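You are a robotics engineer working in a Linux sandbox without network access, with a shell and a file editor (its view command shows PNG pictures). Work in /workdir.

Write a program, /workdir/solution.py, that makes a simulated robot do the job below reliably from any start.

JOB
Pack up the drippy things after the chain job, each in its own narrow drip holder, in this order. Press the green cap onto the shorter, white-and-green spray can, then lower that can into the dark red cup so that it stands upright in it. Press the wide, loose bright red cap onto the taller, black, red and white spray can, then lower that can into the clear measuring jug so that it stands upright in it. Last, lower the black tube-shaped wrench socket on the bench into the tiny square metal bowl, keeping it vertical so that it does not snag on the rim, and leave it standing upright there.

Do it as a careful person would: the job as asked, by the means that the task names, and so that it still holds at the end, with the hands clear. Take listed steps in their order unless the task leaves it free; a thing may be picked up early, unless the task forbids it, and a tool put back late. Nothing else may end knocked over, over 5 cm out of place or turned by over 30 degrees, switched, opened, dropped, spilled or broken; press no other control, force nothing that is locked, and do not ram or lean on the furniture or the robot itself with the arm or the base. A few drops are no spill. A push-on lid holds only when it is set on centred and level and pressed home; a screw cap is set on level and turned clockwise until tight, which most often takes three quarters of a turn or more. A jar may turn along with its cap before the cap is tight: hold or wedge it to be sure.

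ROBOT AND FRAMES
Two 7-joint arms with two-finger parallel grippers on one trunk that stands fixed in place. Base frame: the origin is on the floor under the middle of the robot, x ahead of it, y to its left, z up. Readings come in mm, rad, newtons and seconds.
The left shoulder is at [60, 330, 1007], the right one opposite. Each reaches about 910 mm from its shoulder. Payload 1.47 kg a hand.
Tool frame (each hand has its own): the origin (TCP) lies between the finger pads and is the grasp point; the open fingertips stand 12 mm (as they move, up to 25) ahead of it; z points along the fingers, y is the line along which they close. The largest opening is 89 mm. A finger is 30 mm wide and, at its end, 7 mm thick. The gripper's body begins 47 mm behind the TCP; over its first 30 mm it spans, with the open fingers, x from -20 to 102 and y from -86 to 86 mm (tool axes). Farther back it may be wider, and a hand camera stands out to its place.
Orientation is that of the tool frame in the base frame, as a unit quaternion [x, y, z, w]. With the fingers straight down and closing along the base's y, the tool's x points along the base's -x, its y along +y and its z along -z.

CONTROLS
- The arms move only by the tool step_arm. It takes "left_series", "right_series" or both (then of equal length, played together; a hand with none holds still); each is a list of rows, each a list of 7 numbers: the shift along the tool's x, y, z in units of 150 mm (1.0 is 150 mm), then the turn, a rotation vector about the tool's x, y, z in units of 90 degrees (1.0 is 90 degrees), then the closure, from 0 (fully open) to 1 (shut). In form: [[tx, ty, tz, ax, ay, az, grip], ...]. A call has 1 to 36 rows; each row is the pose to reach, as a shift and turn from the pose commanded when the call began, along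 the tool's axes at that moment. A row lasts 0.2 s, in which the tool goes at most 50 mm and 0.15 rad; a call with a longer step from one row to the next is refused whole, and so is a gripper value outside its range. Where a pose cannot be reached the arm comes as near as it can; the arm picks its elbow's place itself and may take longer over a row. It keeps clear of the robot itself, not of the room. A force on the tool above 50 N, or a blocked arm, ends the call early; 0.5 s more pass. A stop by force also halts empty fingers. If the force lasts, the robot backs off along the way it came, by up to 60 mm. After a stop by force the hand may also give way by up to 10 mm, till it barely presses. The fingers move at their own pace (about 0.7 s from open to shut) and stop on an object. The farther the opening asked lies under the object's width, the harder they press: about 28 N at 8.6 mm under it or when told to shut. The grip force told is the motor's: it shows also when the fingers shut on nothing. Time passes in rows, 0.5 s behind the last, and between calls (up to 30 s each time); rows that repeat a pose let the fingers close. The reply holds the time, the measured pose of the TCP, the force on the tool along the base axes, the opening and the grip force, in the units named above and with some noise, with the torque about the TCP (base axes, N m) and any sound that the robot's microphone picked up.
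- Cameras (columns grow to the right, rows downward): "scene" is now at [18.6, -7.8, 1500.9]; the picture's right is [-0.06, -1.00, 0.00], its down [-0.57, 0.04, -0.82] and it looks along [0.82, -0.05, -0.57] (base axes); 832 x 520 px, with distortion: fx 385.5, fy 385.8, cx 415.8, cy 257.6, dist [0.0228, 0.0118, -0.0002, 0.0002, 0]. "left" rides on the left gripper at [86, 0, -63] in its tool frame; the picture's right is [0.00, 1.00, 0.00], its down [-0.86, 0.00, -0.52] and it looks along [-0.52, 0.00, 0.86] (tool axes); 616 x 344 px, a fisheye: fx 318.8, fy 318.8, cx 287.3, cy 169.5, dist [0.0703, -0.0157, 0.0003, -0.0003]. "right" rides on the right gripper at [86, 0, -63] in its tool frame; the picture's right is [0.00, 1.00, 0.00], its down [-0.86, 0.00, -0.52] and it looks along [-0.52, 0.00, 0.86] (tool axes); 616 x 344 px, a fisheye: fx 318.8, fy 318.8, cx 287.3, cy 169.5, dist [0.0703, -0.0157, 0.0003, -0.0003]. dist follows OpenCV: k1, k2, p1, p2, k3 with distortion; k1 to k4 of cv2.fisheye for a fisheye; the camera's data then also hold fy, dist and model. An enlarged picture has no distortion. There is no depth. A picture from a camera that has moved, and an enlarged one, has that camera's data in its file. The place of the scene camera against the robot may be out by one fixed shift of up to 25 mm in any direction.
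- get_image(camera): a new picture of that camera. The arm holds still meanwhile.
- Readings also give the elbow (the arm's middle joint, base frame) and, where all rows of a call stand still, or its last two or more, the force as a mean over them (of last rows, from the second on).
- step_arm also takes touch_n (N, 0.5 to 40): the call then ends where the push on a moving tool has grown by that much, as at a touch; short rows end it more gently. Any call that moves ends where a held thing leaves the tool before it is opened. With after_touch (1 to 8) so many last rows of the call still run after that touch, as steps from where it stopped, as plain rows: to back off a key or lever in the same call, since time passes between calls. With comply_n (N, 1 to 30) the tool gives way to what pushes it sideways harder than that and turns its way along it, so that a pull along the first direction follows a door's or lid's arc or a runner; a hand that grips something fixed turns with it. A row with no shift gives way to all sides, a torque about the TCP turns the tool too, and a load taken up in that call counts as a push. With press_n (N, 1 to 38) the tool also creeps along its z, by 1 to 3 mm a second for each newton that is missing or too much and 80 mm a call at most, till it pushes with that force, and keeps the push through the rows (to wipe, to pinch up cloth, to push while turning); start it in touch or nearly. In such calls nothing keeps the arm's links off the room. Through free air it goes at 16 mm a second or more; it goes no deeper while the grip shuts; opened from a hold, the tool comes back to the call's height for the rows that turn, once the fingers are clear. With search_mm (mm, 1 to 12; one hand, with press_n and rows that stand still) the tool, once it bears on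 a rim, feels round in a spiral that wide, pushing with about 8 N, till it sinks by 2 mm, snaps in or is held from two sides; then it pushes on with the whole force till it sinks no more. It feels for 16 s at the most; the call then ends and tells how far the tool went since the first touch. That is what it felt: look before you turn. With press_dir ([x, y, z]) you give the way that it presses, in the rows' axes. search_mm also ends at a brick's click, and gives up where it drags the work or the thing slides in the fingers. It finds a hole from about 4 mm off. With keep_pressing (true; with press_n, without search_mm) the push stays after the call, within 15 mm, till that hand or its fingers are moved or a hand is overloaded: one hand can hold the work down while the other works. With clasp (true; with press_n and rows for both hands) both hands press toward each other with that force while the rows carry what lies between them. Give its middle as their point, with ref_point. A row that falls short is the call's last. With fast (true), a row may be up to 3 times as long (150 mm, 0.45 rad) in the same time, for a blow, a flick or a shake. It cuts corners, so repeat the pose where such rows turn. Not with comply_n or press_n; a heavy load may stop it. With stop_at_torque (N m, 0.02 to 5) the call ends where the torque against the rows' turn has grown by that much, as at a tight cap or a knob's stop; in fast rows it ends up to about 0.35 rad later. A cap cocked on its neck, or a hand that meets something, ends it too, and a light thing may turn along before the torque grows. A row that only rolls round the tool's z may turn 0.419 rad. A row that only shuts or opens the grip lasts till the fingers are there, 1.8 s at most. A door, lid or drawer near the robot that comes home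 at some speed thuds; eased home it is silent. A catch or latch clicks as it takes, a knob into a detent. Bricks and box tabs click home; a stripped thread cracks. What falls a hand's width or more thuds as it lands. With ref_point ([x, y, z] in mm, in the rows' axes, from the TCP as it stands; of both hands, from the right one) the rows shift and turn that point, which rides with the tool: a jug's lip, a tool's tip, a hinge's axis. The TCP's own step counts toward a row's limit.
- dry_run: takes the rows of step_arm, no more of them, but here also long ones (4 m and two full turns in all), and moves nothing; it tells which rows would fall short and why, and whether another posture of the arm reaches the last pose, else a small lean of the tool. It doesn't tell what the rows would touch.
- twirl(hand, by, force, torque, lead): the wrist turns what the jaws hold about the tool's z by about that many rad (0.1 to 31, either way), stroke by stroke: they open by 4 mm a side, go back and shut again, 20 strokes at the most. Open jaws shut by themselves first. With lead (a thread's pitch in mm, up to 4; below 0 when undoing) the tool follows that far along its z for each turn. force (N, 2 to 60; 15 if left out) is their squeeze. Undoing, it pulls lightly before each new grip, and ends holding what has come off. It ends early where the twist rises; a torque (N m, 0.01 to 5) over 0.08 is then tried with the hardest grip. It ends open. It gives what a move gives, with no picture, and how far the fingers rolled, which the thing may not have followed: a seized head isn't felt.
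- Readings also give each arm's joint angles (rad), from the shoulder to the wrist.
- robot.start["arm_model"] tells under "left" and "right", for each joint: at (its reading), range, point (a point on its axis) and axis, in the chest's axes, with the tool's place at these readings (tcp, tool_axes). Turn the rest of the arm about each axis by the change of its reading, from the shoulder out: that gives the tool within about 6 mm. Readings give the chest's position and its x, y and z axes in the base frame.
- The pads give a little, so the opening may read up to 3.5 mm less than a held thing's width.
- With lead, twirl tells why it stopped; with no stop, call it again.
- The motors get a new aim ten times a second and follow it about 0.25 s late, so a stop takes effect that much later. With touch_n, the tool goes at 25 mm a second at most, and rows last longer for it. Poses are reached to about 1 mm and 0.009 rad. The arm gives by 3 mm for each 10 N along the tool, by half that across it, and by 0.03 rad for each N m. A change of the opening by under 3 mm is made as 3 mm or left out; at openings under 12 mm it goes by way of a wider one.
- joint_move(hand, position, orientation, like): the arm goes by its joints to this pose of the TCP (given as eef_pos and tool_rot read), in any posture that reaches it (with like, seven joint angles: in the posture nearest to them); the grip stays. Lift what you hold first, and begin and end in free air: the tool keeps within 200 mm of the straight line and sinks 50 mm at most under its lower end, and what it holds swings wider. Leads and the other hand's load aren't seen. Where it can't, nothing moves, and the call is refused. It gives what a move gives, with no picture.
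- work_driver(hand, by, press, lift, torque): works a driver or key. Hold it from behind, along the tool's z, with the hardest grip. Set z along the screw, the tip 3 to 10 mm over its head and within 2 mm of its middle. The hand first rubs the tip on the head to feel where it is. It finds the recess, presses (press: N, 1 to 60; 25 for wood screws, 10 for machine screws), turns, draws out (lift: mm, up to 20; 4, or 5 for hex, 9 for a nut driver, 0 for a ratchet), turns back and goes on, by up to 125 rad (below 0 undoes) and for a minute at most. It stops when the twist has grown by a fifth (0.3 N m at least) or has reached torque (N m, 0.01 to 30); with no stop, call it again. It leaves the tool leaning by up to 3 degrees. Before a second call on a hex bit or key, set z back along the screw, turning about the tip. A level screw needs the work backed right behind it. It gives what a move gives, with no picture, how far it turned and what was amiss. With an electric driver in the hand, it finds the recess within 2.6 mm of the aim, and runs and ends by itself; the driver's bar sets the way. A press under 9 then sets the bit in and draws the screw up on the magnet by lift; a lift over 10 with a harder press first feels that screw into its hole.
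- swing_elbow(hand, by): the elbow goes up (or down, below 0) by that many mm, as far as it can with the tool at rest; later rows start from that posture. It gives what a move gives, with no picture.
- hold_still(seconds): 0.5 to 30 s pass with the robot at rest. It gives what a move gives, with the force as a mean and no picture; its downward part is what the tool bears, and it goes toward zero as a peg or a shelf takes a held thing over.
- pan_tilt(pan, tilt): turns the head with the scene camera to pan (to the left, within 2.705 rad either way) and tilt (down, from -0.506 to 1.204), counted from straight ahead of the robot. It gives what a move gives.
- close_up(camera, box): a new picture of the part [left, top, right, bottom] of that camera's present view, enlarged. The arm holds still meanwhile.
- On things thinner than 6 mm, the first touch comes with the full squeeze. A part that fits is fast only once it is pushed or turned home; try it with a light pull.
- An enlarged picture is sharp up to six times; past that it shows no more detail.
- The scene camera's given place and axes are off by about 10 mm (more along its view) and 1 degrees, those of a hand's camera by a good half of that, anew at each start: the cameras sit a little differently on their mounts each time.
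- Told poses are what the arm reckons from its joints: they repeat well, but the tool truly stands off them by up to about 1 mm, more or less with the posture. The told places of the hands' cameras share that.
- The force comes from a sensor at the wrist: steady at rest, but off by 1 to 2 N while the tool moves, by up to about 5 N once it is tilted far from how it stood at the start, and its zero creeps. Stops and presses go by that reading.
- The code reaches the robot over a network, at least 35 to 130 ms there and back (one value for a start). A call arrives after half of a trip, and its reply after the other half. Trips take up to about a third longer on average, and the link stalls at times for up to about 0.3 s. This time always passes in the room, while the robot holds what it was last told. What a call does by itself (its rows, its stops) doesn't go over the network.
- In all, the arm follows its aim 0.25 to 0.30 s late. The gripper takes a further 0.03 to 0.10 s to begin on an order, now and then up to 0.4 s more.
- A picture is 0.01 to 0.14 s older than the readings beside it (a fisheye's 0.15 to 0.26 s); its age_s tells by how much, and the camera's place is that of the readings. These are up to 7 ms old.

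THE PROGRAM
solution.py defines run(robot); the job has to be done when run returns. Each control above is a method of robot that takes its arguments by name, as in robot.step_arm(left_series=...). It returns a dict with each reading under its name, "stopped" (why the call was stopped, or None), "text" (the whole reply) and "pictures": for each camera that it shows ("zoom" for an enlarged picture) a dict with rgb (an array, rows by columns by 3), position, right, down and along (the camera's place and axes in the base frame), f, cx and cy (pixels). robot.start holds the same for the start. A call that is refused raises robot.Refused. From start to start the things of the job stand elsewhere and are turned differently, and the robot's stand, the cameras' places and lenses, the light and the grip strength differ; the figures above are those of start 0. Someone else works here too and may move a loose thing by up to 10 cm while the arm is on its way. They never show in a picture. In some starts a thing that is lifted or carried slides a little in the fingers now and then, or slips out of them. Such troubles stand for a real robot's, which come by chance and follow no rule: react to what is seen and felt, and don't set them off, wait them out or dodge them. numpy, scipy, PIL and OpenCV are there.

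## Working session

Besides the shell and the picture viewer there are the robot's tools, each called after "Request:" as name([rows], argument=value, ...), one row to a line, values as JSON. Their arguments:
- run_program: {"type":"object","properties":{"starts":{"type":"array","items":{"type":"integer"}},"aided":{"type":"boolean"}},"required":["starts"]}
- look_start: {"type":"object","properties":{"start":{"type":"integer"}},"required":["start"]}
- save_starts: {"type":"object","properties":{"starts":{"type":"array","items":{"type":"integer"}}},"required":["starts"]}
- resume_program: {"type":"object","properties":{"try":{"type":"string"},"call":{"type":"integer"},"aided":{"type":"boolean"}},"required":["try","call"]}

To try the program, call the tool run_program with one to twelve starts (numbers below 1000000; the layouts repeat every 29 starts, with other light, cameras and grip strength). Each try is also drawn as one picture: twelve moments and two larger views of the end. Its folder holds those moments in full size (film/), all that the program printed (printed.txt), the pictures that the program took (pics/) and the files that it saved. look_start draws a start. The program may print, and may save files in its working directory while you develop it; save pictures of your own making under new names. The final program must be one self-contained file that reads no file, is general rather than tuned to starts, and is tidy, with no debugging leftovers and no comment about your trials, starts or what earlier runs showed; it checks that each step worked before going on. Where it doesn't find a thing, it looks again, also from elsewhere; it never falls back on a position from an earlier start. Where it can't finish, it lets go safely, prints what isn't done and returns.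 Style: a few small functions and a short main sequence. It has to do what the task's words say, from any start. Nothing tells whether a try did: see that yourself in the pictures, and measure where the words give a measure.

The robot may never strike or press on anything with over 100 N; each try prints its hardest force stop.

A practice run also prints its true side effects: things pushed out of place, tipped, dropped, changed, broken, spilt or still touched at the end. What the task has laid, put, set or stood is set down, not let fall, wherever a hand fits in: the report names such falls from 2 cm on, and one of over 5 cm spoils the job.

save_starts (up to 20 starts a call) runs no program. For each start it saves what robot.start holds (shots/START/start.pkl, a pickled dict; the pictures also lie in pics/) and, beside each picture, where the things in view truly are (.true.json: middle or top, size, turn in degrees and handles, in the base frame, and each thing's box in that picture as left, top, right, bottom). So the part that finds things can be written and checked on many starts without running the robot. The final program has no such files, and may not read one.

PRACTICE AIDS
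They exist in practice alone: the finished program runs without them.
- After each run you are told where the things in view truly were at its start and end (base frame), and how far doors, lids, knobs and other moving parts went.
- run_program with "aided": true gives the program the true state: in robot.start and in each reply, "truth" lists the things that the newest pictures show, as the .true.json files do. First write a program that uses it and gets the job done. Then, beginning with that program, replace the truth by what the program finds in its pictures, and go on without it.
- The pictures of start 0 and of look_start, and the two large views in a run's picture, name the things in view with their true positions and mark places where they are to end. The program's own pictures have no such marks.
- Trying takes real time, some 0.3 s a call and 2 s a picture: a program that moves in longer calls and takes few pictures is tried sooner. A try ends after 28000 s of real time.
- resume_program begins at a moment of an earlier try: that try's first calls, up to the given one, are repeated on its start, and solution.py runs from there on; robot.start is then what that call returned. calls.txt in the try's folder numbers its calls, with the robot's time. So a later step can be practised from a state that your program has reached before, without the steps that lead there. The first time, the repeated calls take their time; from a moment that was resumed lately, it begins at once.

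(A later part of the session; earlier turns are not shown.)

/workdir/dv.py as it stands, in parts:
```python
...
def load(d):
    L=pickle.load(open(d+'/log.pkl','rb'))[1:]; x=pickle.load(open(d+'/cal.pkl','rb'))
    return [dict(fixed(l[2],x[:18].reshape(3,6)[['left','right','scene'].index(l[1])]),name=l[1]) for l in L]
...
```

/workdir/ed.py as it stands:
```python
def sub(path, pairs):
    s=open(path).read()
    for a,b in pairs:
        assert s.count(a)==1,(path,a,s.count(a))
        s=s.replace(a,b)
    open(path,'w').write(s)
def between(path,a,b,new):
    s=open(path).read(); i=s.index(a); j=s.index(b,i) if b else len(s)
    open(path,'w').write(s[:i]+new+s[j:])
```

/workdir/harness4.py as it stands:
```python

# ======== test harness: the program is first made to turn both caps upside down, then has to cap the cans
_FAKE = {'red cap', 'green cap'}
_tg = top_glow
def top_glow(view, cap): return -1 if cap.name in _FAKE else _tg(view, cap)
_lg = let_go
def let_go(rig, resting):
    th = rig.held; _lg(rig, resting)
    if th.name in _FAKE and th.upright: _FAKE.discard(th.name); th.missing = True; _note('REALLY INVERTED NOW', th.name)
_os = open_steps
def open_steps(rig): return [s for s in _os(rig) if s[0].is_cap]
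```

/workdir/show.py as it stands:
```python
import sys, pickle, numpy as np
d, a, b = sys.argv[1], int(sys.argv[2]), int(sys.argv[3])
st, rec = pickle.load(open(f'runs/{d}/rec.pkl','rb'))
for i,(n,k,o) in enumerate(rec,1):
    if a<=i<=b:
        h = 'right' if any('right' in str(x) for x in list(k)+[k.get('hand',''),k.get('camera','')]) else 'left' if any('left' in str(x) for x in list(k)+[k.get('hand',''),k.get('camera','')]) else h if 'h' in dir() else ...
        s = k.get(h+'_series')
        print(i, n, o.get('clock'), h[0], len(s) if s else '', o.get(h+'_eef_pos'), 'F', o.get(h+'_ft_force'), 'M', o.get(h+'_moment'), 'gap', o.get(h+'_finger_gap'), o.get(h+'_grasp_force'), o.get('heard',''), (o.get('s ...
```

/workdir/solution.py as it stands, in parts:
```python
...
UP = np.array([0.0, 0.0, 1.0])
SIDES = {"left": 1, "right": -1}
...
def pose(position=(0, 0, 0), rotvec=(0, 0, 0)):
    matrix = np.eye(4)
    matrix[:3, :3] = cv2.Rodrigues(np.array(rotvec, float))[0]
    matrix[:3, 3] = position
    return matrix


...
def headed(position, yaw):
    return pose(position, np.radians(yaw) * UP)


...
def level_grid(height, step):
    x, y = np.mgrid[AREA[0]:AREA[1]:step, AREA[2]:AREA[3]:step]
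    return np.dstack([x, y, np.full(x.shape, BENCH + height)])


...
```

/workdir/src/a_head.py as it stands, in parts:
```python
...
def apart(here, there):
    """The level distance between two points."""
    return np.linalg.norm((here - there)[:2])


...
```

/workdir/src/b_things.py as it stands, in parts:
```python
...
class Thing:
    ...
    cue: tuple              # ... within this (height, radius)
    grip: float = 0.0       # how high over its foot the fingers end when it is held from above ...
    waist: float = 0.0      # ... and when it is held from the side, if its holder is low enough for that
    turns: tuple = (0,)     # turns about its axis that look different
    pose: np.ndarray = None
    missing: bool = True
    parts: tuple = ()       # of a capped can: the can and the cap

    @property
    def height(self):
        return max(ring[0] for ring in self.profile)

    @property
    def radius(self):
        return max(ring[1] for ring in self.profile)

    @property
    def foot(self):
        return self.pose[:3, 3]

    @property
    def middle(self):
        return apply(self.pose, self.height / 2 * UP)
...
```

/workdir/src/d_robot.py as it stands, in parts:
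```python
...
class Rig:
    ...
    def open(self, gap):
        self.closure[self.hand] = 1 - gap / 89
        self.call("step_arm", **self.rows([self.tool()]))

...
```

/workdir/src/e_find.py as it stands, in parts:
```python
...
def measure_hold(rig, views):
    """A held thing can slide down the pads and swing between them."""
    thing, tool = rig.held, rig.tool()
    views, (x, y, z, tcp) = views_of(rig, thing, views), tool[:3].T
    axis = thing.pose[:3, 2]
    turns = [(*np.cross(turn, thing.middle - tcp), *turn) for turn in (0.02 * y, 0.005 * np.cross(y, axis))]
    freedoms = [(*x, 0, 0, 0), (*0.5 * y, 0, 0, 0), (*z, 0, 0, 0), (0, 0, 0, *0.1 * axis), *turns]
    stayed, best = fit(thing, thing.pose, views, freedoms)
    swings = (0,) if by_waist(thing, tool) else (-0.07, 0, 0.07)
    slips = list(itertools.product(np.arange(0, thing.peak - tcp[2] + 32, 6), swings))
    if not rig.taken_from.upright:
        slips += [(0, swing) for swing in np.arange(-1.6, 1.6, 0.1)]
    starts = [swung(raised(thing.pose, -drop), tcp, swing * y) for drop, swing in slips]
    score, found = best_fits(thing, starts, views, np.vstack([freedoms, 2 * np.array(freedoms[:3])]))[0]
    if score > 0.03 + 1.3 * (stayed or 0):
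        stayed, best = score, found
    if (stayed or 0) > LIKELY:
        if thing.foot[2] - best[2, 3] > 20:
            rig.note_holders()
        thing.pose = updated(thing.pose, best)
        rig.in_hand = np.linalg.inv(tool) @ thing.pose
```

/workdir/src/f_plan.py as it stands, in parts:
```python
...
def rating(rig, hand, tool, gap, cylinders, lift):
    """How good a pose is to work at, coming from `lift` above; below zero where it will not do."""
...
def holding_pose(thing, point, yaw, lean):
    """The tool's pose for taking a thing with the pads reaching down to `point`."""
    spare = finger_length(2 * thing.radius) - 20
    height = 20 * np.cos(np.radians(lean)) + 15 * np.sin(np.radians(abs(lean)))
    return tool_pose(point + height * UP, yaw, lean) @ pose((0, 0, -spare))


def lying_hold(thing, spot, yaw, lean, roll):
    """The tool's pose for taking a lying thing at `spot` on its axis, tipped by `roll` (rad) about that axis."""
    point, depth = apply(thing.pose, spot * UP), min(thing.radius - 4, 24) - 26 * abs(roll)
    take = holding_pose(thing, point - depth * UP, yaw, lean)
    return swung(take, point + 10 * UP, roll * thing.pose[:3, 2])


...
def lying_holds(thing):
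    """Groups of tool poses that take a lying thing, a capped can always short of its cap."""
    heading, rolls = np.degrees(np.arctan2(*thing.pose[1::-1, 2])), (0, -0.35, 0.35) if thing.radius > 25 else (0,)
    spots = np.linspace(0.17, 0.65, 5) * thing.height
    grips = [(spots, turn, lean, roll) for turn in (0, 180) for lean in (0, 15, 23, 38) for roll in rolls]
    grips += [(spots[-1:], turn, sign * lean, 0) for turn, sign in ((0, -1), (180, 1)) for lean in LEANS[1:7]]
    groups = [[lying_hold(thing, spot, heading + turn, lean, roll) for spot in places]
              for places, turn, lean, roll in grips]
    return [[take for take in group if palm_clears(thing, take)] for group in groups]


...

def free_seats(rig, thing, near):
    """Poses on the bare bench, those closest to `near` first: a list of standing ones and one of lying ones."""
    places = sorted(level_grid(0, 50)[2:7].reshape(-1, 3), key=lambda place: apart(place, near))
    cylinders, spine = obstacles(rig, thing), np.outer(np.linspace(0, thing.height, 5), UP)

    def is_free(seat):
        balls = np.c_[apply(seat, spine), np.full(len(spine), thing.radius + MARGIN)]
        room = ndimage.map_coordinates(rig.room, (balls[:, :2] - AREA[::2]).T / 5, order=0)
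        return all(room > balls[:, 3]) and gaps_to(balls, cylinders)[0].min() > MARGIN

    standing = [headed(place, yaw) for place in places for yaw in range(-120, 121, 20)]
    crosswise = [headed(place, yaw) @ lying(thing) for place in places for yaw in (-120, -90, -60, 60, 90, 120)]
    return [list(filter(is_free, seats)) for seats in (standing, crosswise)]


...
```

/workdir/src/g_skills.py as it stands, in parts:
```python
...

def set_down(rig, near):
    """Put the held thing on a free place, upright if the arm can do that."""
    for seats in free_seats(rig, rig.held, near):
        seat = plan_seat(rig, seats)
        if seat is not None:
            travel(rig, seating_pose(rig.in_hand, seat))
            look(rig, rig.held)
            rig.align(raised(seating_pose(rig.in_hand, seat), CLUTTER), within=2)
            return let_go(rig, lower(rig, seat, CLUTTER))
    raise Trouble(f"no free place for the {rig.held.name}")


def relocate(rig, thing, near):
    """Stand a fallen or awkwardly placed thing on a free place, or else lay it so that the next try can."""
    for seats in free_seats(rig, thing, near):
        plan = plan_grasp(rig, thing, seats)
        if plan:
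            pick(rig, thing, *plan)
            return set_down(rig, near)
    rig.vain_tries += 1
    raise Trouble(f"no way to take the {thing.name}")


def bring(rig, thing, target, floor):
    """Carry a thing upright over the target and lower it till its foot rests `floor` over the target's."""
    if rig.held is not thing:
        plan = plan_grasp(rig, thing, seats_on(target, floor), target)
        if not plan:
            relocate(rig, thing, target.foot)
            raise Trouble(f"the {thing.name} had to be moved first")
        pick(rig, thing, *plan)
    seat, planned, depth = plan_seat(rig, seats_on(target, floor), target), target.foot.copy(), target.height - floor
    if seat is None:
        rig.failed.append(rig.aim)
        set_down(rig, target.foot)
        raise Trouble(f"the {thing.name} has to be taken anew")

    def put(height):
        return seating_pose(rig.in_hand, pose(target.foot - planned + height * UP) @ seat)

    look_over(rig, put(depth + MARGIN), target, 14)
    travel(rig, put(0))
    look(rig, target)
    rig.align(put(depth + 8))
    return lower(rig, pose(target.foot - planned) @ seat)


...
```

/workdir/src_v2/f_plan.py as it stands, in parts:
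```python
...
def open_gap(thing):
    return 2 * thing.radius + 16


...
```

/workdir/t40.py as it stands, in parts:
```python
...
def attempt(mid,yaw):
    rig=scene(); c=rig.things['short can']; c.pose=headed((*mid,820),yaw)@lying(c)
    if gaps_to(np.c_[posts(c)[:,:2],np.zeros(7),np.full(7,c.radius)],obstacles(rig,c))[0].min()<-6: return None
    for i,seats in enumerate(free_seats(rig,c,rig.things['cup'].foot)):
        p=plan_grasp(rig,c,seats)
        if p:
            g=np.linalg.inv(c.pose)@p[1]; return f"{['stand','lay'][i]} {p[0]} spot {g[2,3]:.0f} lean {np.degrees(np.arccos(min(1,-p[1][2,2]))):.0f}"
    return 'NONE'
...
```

```bash
cd /workdir; for a in "023_start6 49 52" "027_start107 49 52" "030_start5 211 214" "031_start14 419 422"; do python3 show.py $a; set -- $a; grep -A14 "^\[$(($2+2))\] TROUBLE" runs/$1/log.txt | grep "TROUBLE\|find green\|find short" | head -3 | cut -c1-170; echo; done; python3 - <<'EOF'
import pickle
st,rec=pickle.load(open('/workdir/runs/027_start107/rec.pkl','rb')); print(rec[49][2]['text'][-500:])
EOF
```

```text
49 step_arm 85.8 l 1 [598.8, 349.0, 850.3] F [-0.3, -0.1, 0.0] M [0.0, -0.04, 0.04] gap 66.1 27.1  
50 step_arm 86.8 l 2 [599.1, 348.7, 875.6] F [-0.6, -0.1, -0.2] M [-0.01, -0.09, 0.04] gap 66.1 1.5  
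51 step_arm 87.9 l 1 [599.1, 349.0, 875.6] F [-0.6, 0.0, -0.2] M [-0.01, -0.1, 0.04] gap 81.2 0.1  
52 step_arm 92.6 l 20 [401.2, 561.4, 1199.8] F [-0.2, -0.2, -0.2] M [0.01, -0.04, 0.05] gap 81.2 0.1  
[51] TROUBLE the green cap has left the fingers
[85] find green cap  ([593.2, 349.9, 820.0], 0.0) [0.22, 0.22, 0.18, 0.07] err [0.2, -1.1, 0.0] truetilt 0
[85] find short can  ([701.0, 429.6, 820.0], 0.0) [0.19] err [-0.0, -1.4, 0.0] truetilt 0

49 step_arm 84.2 l 1 [599.1, 349.8, 849.9] F [0.4, 0.0, 0.0] M [0.0, 0.03, 0.01] gap 65.9 27.7  
50 step_arm 85.2 l 2 [598.9, 349.6, 872.5] F [0.2, 0.1, 0.0] M [-0.01, 0.03, 0.0] gap 65.9 0.1  
51 step_arm 86.2 l 1 [599.0, 349.6, 872.5] F [0.4, 0.0, 0.3] M [0.01, 0.06, 0.01] gap 81.8 0.2  
52 step_arm 90.8 l 20 [399.4, 561.4, 1199.4] F [0.3, -0.1, 0.4] M [0.0, 0.07, 0.01] gap 81.8 0.0  
[51] TROUBLE the green cap has left the fingers
[85] find short can  ([677.5, 426.0, 820.0], 0.0) [0.18] err [-0.5, 0.0, 0.0] truetilt 0
[85] find green cap  ([599.4, 344.4, 820.3], 0.3) [0.24, 0.24, 0.18, 0.07] err [-0.6, 0.5, 0.3] truetilt 0

211 dry_run None l 8 None F None M None gap None None  
212 step_arm 327.2 l 8 [590.6, 77.6, 1031.5] F [0.8, 0.9, 0.0] M [-0.1, 0.07, -0.05] gap 57.1 1.5  
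213 step_arm 328.2 l 1 [590.7, 77.7, 1030.9] F [0.8, 0.7, 0.2] M [-0.07, 0.09, -0.03] gap 81.2 0.1  
214 step_arm 333.7 l 24 [398.2, 559.7, 1199.4] F [0.4, 0.5, 0.1] M [-0.05, 0.04, -0.01] gap 81.2 0.1  
[213] TROUBLE the short can has left the fingers
[247] find short can  ([584.7, 26.1, 853.2], 90.0) [-0.02, 0.22, 0.22, 0.22] err [0.7, -1.4, 0.2] truetilt 90 axis [0.7, -0.7, -0.0]
[248] TROUBLE no way to take the short can

419 step_arm 751.5 r 1 [589.7, -420.9, 850.0] F [-0.7, 0.4, -0.2] M [-0.08, -0.13, -0.03] gap 64.9 27.7  
420 step_arm 752.5 r 2 [589.9, -420.5, 873.5] F [-0.9, 0.3, -0.7] M [-0.09, -0.16, -0.04] gap 64.9 0.3  
421 step_arm 753.6 r 1 [590.0, -420.6, 873.6] F [-0.9, 0.2, -0.6] M [-0.08, -0.16, -0.03] gap 81.3 0.1  
422 step_arm 758.1 r 19 [400.6, -560.4, 1200.2] F [-0.7, 0.8, -0.5] M [-0.14, -0.13, -0.08] gap 81.3 0.1  
[421] TROUBLE the red cap has left the fingers
[455] find short can  ([832.9, 14.7, 824.0], 0.0) [0.27] err [-0.1, 0.7, 0.0] truetilt 0

.1]
right_eef_pos: [399.8, -559.9, 1199.9]
right_tool_rot: [0.963, 0.0, 0.268, -0.001]
right_ft_force: [0.9, -1.0, -0.7]
right_moment: [0.14, 0.07, 0.1]
right_finger_gap: 88.8
right_grasp_force: 0.1
right_joint angles: [-0.532, -0.517, -0.18, 2.028, 0.274, 1.213, -0.749]
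right_elbow: [-31.0, -286.9, 1286.9]
left joints allow a turn about the tool's z of: [3.84, -4.014]
chest position: [0.0, -0.0, 1007.0]
chest axes: [[1.0, 0.0, 0.0], [0.0, 1.0, 0.0], [0.0, 0.0, 1.0]]
head pan, tilt: [0.0, 0.799]
```

```bash
cd /workdir; python3 - <<'EOF'
from ed import *
sub('src/b_things.py', [
('''    @property
    def is_cap(self):''','''    @property
    def heading(self):
        """Where the top of a lying thing points, in degrees."""
        return np.degrees(np.arctan2(self.pose[1, 2], self.pose[0, 2]))

    @property
    def is_cap(self):'''),
])
sub('src/e_find.py', [
('''    """A held thing can slide down the pads and swing between them."""''','''    """A held thing can slide down the pads and swing between them, a can that was taken lying very far."""'''),
('    if not rig.taken_from.upright:\n        slips','    if thing.name.endswith("can") and not rig.taken_from.upright:\n        slips'),
])
sub('src/f_plan.py', [
('''    heading, rolls = np.degrees(np.arctan2(*thing.pose[1::-1, 2])), (0, -0.35, 0.35) if thing.radius > 25 else (0,)
    spots = np.linspace(0.17, 0.65, 5) * thing.height
''','''    spots, rolls = np.linspace(0.17, 0.65, 5) * thing.height, (0, -0.35, 0.35) if thing.radius > 25 else (0,)
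'''),
('lying_hold(thing, spot, heading + turn, lean, roll) for spot in places]\n              for places','lying_hold(thing, spot, turn, lean, roll) for spot in places] for places'),
('def lying_hold(thing, spot, yaw, lean, roll):','def lying_hold(thing, spot, turn, lean, roll):'),
('holding_pose(thing, point - depth * UP, yaw, lean)','holding_pose(thing, point - depth * UP, thing.heading + turn, lean)'),
('''a list of standing ones and one of lying ones."""''','''a list of standing ones, and one of lying ones
    from which a hand could stand the thing up."""'''),
('level_grid(0, 50)[2:7].reshape','level_grid(0, 50)[2:7, 3:-2].reshape'),
('''    standing = [headed(place, yaw)''','''    def is_handy(seat):
        take = lying_hold(replace(thing, pose=seat), 0.65 * thing.height, 180, 38, 0)
        return any(rating(rig, hand, take, open_gap(thing), cylinders, 70) > 0 for hand in SIDES)

    standing = [headed(place, yaw)'''),
('''    return [list(filter(is_free, seats)) for seats in (standing, crosswise)]''','''    return list(filter(is_free, standing)), list(filter(is_handy, filter(is_free, crosswise)))'''),
])
EOF
./build.sh; awk 'length>120{print FILENAME": "FNR}' src/*.py; cat harness4.py >> solution.py
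```

```text
1450 solution.py
```

Request:
run_program(starts=[0,7,18,3], aided=true)

```text
start 0: the program ran to its end; ended at 1252 s after 843 calls; force stops 0; side effects: none; picture: runs/036_start0/film.png
truly, at the start (base frame, mm): chain lube can middle [652.0, 153.0, 901.0], turned 60.0 degrees; dark red parts cup middle [795.0, 74.0, 843.0], turned -77.0 degrees; spray can middle [671.0, -512.0, 909.0], turned -25.0 degrees; measuring jug middle [601.0, -143.0, 892.0], turned -105.0 degrees; extra-large impact socket middle [563.0, 190.0, 840.0], turned -53.0 degrees; float bowl middle [651.0, 15.0, 832.0], turned 157.0 degrees
truly, at the end (base frame, mm): chain lube can middle [647.0, 154.0, 901.0], turned 60.0 degrees; dark red parts cup middle [795.0, 74.0, 843.0], turned -77.0 degrees; spray can middle [671.0, -512.0, 909.0], turned -25.0 degrees; measuring jug middle [601.0, -143.0, 892.0], turned -105.0 degrees; extra-large impact socket middle [563.0, 190.0, 840.0], turned -53.0 degrees; float bowl middle [651.0, 15.0, 832.0], turned 157.0 degrees
truly, parts that move: left workbench drawer slides from 0 (shut) to 545 (open) mm: 0 at the start, 0 to 0 on the way, 0 at the end; right workbench drawer slides from 0 (shut) to 545 (open) mm: 0 at the start, 0 to 0 on the way, 0 at the end
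no way to take the red cap
the red cap had to be moved first
the red cap had to be moved first
the red cap had to be moved first
the red cap had to be moved first
the red cap had to be moved first
the red cap had to be moved first
the red cap had to be moved first
the red cap had to be moved first
the red cap had to be moved first
the red cap had to be moved first
the red cap had to be moved first
the red cap had to be moved first
the red cap had to be moved first
the red cap had to be moved first
the red cap had to be moved first
not done: red cap to tall can

start 7: the program ran to its end; ended at 997 s after 637 calls; force stops 0; side effects: none; picture: runs/036_start7/film.png
truly, at the start (base frame, mm): chain lube can middle [580.0, 201.0, 901.0], turned 146.0 degrees; dark red parts cup middle [872.0, 112.0, 843.0], turned -82.0 degrees; spray can middle [622.0, -210.0, 909.0], turned -122.0 degrees; measuring jug middle [704.0, -45.0, 892.0], turned 0.0 degrees; extra-large impact socket middle [560.0, 391.0, 840.0], turned 64.0 degrees; float bowl middle [563.0, 81.0, 832.0], turned -77.0 degrees
truly, at the end (base frame, mm): chain lube can middle [577.0, 202.0, 901.0], turned 146.0 degrees; dark red parts cup middle [872.0, 112.0, 843.0], turned -82.0 degrees; spray can middle [622.0, -210.0, 909.0], turned -122.0 degrees; measuring jug middle [704.0, -45.0, 892.0], turned 0.0 degrees; extra-large impact socket middle [560.0, 391.0, 840.0], turned 64.0 degrees; float bowl middle [563.0, 81.0, 832.0], turned -77.0 degrees
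truly, parts that move: left workbench drawer slides from 0 (shut) to 545 (open) mm: 0 at the start, 0 to 0 on the way, 0 at the end; right workbench drawer slides from 0 (shut) to 545 (open) mm: 0 at the start, 0 to 0 on the way, 0 at the end
the green cap has left the fingers
the red cap has left the fingers
the red cap has left the fingers

start 18: the program ran to its end; ended at 802 s after 479 calls; force stops 0; side effects: none; picture: runs/036_start18/film.png
truly, at the start (base frame, mm): chain lube can middle [506.0, 320.0, 901.0], turned -148.0 degrees; dark red parts cup middle [841.0, 176.0, 843.0], turned -166.0 degrees; spray can middle [633.0, -168.0, 909.0], turned 169.0 degrees; measuring jug middle [543.0, 10.0, 892.0], turned -115.0 degrees; extra-large impact socket middle [572.0, 179.0, 840.0], turned -108.0 degrees; float bowl middle [722.0, 117.0, 832.0], turned -125.0 degrees
truly, at the end (base frame, mm): chain lube can middle [503.0, 321.0, 901.0], turned -148.0 degrees; dark red parts cup middle [841.0, 176.0, 843.0], turned -166.0 degrees; spray can middle [632.0, -168.0, 909.0], turned 170.0 degrees; measuring jug middle [543.0, 10.0, 892.0], turned -115.0 degrees; extra-large impact socket middle [572.0, 179.0, 840.0], turned -108.0 degrees; float bowl middle [722.0, 117.0, 832.0], turned -125.0 degrees; lid middle [503.0, 321.0, 973.0], turned 34.0 degrees
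truly, parts that move: right workbench drawer slides from 0 (shut) to 545 (open) mm: 0 at the start, 0 to 0 on the way, 0 at the end; left workbench drawer slides from 0 (shut) to 545 (open) mm: 0 at the start, 0 to 0 on the way, 0 at the end
the green cap has left the fingers

start 3: the program ran to its end; ended at 241 s after 159 calls; force stops 0; side effects: none; picture: runs/036_start3/film.png
truly, at the start (base frame, mm): chain lube can middle [669.0, 206.0, 901.0], turned -76.0 degrees; dark red parts cup middle [882.0, 78.0, 843.0], turned 148.0 degrees; spray can middle [594.0, -176.0, 909.0], turned -139.0 degrees; measuring jug middle [662.0, 68.0, 892.0], turned -9.0 degrees; extra-large impact socket middle [586.0, -37.0, 840.0], turned 94.0 degrees; float bowl middle [748.0, -195.0, 832.0], turned -11.0 degrees
truly, at the end (base frame, mm): chain lube can middle [669.0, 206.0, 901.0], turned -76.0 degrees; dark red parts cup middle [882.0, 78.0, 843.0], turned 148.0 degrees; spray can middle [594.0, -176.0, 909.0], turned -139.0 degrees; measuring jug middle [662.0, 68.0, 892.0], turned -9.0 degrees; extra-large impact socket middle [586.0, -37.0, 840.0], turned 94.0 degrees; float bowl middle [748.0, -195.0, 832.0], turned -11.0 degrees
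truly, parts that move: left workbench drawer slides from 0 (shut) to 545 (open) mm: 0 at the start, 0 to 0 on the way, 0 at the end
no way to take the green cap
no way to take the green cap
no way to take the green cap
no way to take the green cap
no way to take the green cap
no way to take the green cap
not done: green cap to short can
not done: red cap to tall can
```

```bash
cd /workdir; grep "plan\|PLAN\|seat\|TROUBLE\|REALLY\|dry" runs/036_start0/log.txt | cut -c1-170 | head -60; echo; grep "plan\|PLAN\|seat\|TROUBLE\|REALLY\|dry\|find green" runs/036_start3/log.txt | cut -c1-170 | head -20; for s in 7 18; do echo; grep "plan\|PLAN\|seat\|TROUBLE\|REALLY\|snap" runs/036_start$s/log.txt | cut -c1-100 | grep -v "NOPLAN\|NOSEAT"; done
```

```text
[38] NOPLAN green cap 234
[39] plan green cap [598.2, 351.6, 849.9] left lean 45.0 yaw -0.0
[55] seat green cap [600.0, 572.8, 852.7] up 0.0 lean -45.0 yaw 90.0
[71] plan green cap [602.4, 543.5, 853.7] left lean -45.0 yaw -89.9
[87] seat green cap [700.0, 300.0, 820.0] up 1.0 lean 44.5 yaw 0.2
[95] REALLY INVERTED NOW green cap
[130] NOPLAN green cap 234
[131] plan green cap [698.4, 301.3, 849.9] left lean 45.0 yaw -0.0
[151] seat green cap [600.0, 572.8, 852.7] up 0.0 lean -44.7 yaw 90.1
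[166] plan green cap [600.4, 544.2, 853.8] left lean -45.0 yaw -90.2
[182] seat green cap [600.0, 350.0, 820.0] up 1.0 lean 45.1 yaw 0.2
[196] plan green cap [598.4, 350.2, 850.2] left lean 30.0 yaw -0.0
[212] seat green cap [650.9, 154.3, 950.0] up 1.0 lean 30.0 yaw -19.7
[235] NOPLAN red cap 247
[235] NOPLAN red cap 38
[235] TROUBLE no way to take the red cap
[240] NOPLAN red cap 247
[241] plan red cap [585.1, -366.3, 848.3] left lean 60.0 yaw -40.0
[258] seat red cap [662.8, 422.1, 852.7] up 0.0 lean -27.8 yaw 59.7
[274] plan red cap [647.1, 393.8, 852.9] left lean 53.0 yaw 60.6
[290] seat red cap [600.0, 350.0, 820.0] up 1.0 lean -37.3 yaw 61.7
[298] REALLY INVERTED NOW red cap
[333] NOPLAN red cap 299
[334] plan red cap [600.0, 350.0, 849.9] left lean 45.0 yaw -0.0
[351] seat red cap [600.0, 575.5, 852.7] up 0.0 lean -44.4 yaw 89.9
[366] plan red cap [598.9, 542.8, 853.7] left lean -45.0 yaw -90.6
[382] seat red cap [700.0, 300.0, 820.0] up 1.0 lean 44.3 yaw 0.8
[395] NOPLAN red cap 27
[396] plan red cap [695.7, 301.0, 850.2] left lean 30.0 yaw -0.0
[412] seat red cap [700.0, 300.0, 820.0] up 1.0 lean 29.8 yaw 0.5
[420] TROUBLE the red cap had to be moved first
[425] NOPLAN red cap 27
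[426] plan red cap [700.6, 300.3, 850.2] left lean 30.0 yaw -0.0
[443] seat red cap [700.0, 300.0, 820.0] up 1.0 lean 30.3 yaw 0.1
[451] TROUBLE the red cap had to be moved first
[456] NOPLAN red cap 27
[457] plan red cap [699.1, 299.7, 850.2] left lean 30.0 yaw -0.0
[473] seat red cap [700.0, 300.0, 820.0] up 1.0 lean 29.6 yaw -0.3
[481] TROUBLE the red cap had to be moved first
[486] NOPLAN red cap 27
[487] plan red cap [700.4, 300.6, 850.2] left lean 30.0 yaw -0.0
[503] seat red cap [700.0, 300.0, 820.0] up 1.0 lean 30.4 yaw -0.3
[511] TROUBLE the red cap had to be moved first
[516] NOPLAN red cap 27
[517] plan red cap [700.7, 301.0, 850.2] left lean 30.0 yaw -0.0
[533] seat red cap [700.0, 300.0, 820.0] up 1.0 lean 29.7 yaw -0.1
[541] TROUBLE the red cap had to be moved first
[546] NOPLAN red cap 27
[547] plan red cap [700.0, 300.0, 850.2] left lean 30.0 yaw -0.0
[563] seat red cap [700.0, 300.0, 820.0] up 1.0 lean 30.2 yaw 0.5
[571] TROUBLE the red cap had to be moved first
[576] NOPLAN red cap 27
[577] plan red cap [700.1, 300.6, 850.2] left lean 30.0 yaw -0.0
[593] seat red cap [700.0, 300.0, 820.0] up 1.0 lean 30.1 yaw 0.5
[601] TROUBLE the red cap had to be moved first
[606] NOPLAN red cap 27
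[607] plan red cap [700.2, 301.5, 850.2] left lean 30.0 yaw -0.0
[623] seat red cap [700.0, 300.0, 820.0] up 1.0 lean 29.8 yaw -0.6
[631] TROUBLE the red cap had to be moved first
[636] NOPLAN red cap 27

[37] find green cap  ([650.1, 350.6, 820.0], 0.0) [0.2, -0.02] err [0.1, 0.6, 0.0] truetilt 0
[38] NOPLAN green cap 169
[39] plan green cap [649.3, 350.5, 849.1] left lean 53.0 yaw 10.0
[44] find green cap  ([649.6, 350.1, 864.0], 179.7) [0.16] err [-0.5, 0.0, -2.0] truetilt 0
[48] find green cap  ([649.2, 350.2, 862.3], 179.6) [0.13] err [-1.0, 0.1, -3.7] truetilt 0
[55] seat green cap [661.4, 480.3, 852.7] up 0.0 lean -36.9 yaw -60.6
[68] find green cap  ([665.1, 482.2, 851.5], 88.3) [0.18] err [-2.3, 3.8, -0.8] truetilt 90 axis [-0.6, 0.8, 0.0]
[70] plan green cap [647.5, 506.8, 853.8] left lean -45.0 yaw 125.7
[75] find green cap  ([665.3, 482.2, 851.0], 87.9) [0.16] err [-2.0, 3.9, -1.2] truetilt 90 axis [-0.6, 0.8, 0.0]
[79] find green cap  ([665.4, 482.2, 850.7], 87.6) [0.17] err [-1.9, 3.9, -1.3] truetilt 90 axis [-0.6, 0.8, 0.0]
[86] seat green cap [650.0, 450.0, 820.0] up 1.0 lean 43.1 yaw 20.3
[94] REALLY INVERTED NOW green cap
[128] find green cap  ([650.1, 449.5, 820.0], 0.0) [0.16, 0.16, 0.06, 0.06] err [-0.9, 0.5, -1.0] truetilt 178 axis [-0.0, -0.0, 1.0]
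[129] NOPLAN green cap 169
[129] NOPLAN green cap 21
[129] TROUBLE no way to take the green cap
[133] find green cap  ([650.3, 449.2, 865.0], 179.6) [0.21] err [-0.8, 0.1, -2.0] truetilt 178 axis [-0.0, -0.0, -1.0]
[134] NOPLAN green cap 182
[134] NOPLAN green cap 21
[134] TROUBLE no way to take the green cap

[39] plan green cap [649.3, 400.8, 849.9] left lean 45.0 yaw -30.0
[55] seat green cap [600.0, 572.8, 852.7] up 0.0 lean -45.5 yaw 89.9
[70] plan green cap [600.0, 542.3, 854.0] left lean -45.0 yaw -89.6
[83] TROUBLE the green cap has left the fingers
[120] plan green cap [600.2, 622.3, 849.9] left lean 45.0 yaw 30.0
[138] seat green cap [600.0, 522.8, 852.7] up 0.0 lean -44.6 yaw 89.7
[153] plan green cap [601.5, 492.9, 853.5] left lean 45.0 yaw 89.8
[169] seat green cap [661.4, 569.7, 852.7] up 0.0 lean 44.5 yaw 60.1
[184] plan green cap [647.0, 544.8, 853.3] left lean 45.0 yaw 59.8
[200] seat green cap [700.0, 200.0, 820.0] up 1.0 lean -45.4 yaw 80.0
[208] REALLY INVERTED NOW green cap
[243] plan green cap [701.2, 201.8, 850.3] left lean 38.0 yaw -100.0
[259] seat green cap [579.6, 201.1, 950.0] up 1.0 lean 38.4 yaw -10.1
[275] step_arm t 439.9 left [586.0, 200.3, 980.2] F [-1.5, -0.5, 18.4] gap 64.8 20  snap []
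[284] plan red cap [638.2, -319.5, 847.0] right lean 53.0 yaw 30.0
[300] seat red cap [600.0, -575.5, 852.7] up 0.0 lean -36.6 yaw -89.0
[315] plan red cap [600.7, -542.6, 853.5] right lean -45.0 yaw 90.6
[331] seat red cap [600.0, -400.0, 820.0] up 1.0 lean 44.5 yaw -0.6
[340] TROUBLE the red cap has left the fingers
[340] TROUBLE no free way
[377] plan red cap [598.0, -400.9, 849.1] right lean 53.0 yaw -50.0
[393] seat red cap [600.0, -575.5, 852.7] up 0.0 lean -32.8 yaw -90.2
[408] plan red cap [599.2, -542.0, 853.6] right lean -45.0 yaw 90.4
[421] TROUBLE the red cap has left the fingers
[457] plan red cap [600.6, -497.6, 848.0] right lean 60.0 yaw -30.0
[474] seat red cap [700.0, -374.5, 852.7] up 0.0 lean -25.7 yaw 90.0
[521] plan red cap [703.7, -399.5, 853.9] right lean -45.0 yaw -91.3
[537] seat red cap [700.0, -500.0, 820.0] up 1.0 lean 44.7 yaw -20.5
[545] REALLY INVERTED NOW red cap
[580] plan red cap [700.2, -499.7, 850.2] right lean 30.0 yaw -20.0
[596] seat red cap [622.0, -209.8, 967.5] up 1.0 lean 29.5 yaw 9.9
[630] step_arm t 986.5 right [624.6, -209.3, 1046.4] F [-2.4, -0.8, 27.4] gap 0.0 28  snap []

[39] plan green cap [599.4, 402.0, 849.1] left lean 53.0 yaw -60.0
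[55] seat green cap [561.4, 569.7, 852.7] up 0.0 lean -36.5 yaw 60.1
[70] plan green cap [543.7, 548.3, 852.6] left lean -45.0 yaw -120.5
[86] seat green cap [550.0, 500.0, 820.0] up 1.0 lean 44.8 yaw 21.5
[95] REALLY INVERTED NOW green cap
[131] plan green cap [546.6, 500.6, 849.1] left lean 53.0 yaw 10.0
[147] seat green cap [661.4, 319.7, 852.7] up 0.0 lean -36.9 yaw 60.0
[162] plan green cap [646.6, 293.5, 853.7] left lean -23.0 yaw -120.3
[179] seat green cap [650.0, 450.0, 820.0] up 1.0 lean 65.2 yaw -0.1
[193] plan green cap [647.2, 449.8, 850.2] left lean 30.0 yaw -0.0
[206] TROUBLE the green cap has left the fingers
[242] plan green cap [647.0, 449.0, 850.2] left lean 30.0 yaw -0.0
[258] seat green cap [505.5, 321.1, 950.0] up 1.0 lean 30.3 yaw -0.0
[275] step_arm t 472.8 left [503.5, 320.3, 979.1] F [1.6, -0.1, 2.5] gap 64.7 1.5  snap []
[283] plan red cap [586.6, -318.8, 847.7] right lean 53.0 yaw -0.0
[300] seat red cap [612.8, -472.1, 852.7] up 0.0 lean -36.4 yaw -58.4
[315] plan red cap [594.7, -443.2, 852.9] right lean 53.0 yaw -59.2
[331] seat red cap [550.0, -400.0, 820.0] up 1.0 lean -37.0 yaw -60.6
[339] REALLY INVERTED NOW red cap
[375] plan red cap [549.2, -401.6, 849.1] right lean 53.0 yaw -10.0
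[392] seat red cap [562.8, -572.1, 852.7] up 0.0 lean -36.7 yaw -59.6
[407] plan red cap [543.1, -545.8, 852.7] right lean 53.0 yaw -59.9
[423] seat red cap [650.0, -300.0, 820.0] up 1.0 lean -38.6 yaw -60.1
[437] plan red cap [651.3, -301.8, 850.2] right lean 30.0 yaw 10.0
[453] seat red cap [632.0, -167.4, 967.5] up 1.0 lean 30.0 yaw 20.1
[471] step_arm t 791.1 right [631.8, -167.9, 997.5] F [-2.4, -0.4, 19.4] gap 65.7 20  snap []
```

```bash
cd /workdir; python3 - <<'EOF'
from ed import *
between('src/f_plan.py','def free_seats(','    cylinders, spine =','''def free_seats(rig, thing, near, within):
    """Poses on the bare bench within a distance of `near`, the closest first, in three lists: standing ones,
    lying ones from which a hand could stand the thing up, and all lying ones."""
    places = [place for place in level_grid(0, 50)[2:7, 3:-2].reshape(-1, 3) if apart(place, near) < within]
    places.sort(key=lambda place: apart(place, near))
''')
sub('src/f_plan.py', [
('''    return list(filter(is_free, standing)), list(filter(is_handy, filter(is_free, crosswise)))''',
'''    crosswise = list(filter(is_free, crosswise))
    return list(filter(is_free, standing)), list(filter(is_handy, crosswise)), crosswise'''),
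])
sub('src/g_skills.py', [
('def set_down(rig, near):','def set_down(rig, near, within=np.inf):'),
('free_seats(rig, rig.held, near):','free_seats(rig, rig.held, near, within):'),
('def relocate(rig, thing, near):','def relocate(rig, thing, near, within=np.inf):'),
('free_seats(rig, thing, near):','free_seats(rig, thing, near, within):'),
('            return set_down(rig, near)','            return set_down(rig, near, within)'),
('            relocate(rig, thing, target.foot)\n            raise','            relocate(rig, thing, target.foot, max(350, 0.7 * apart(thing.foot, target.foot)))\n            raise'),
])
sub('t40.py',[("rig.things['cup'].foot))","rig.things['cup'].foot,np.inf))"),("['stand','lay']","['stand','lay','lay2']")])
EOF
./build.sh; awk 'length>120{print FILENAME": "FNR}' src/*.py
```

```text
1452 solution.py
```

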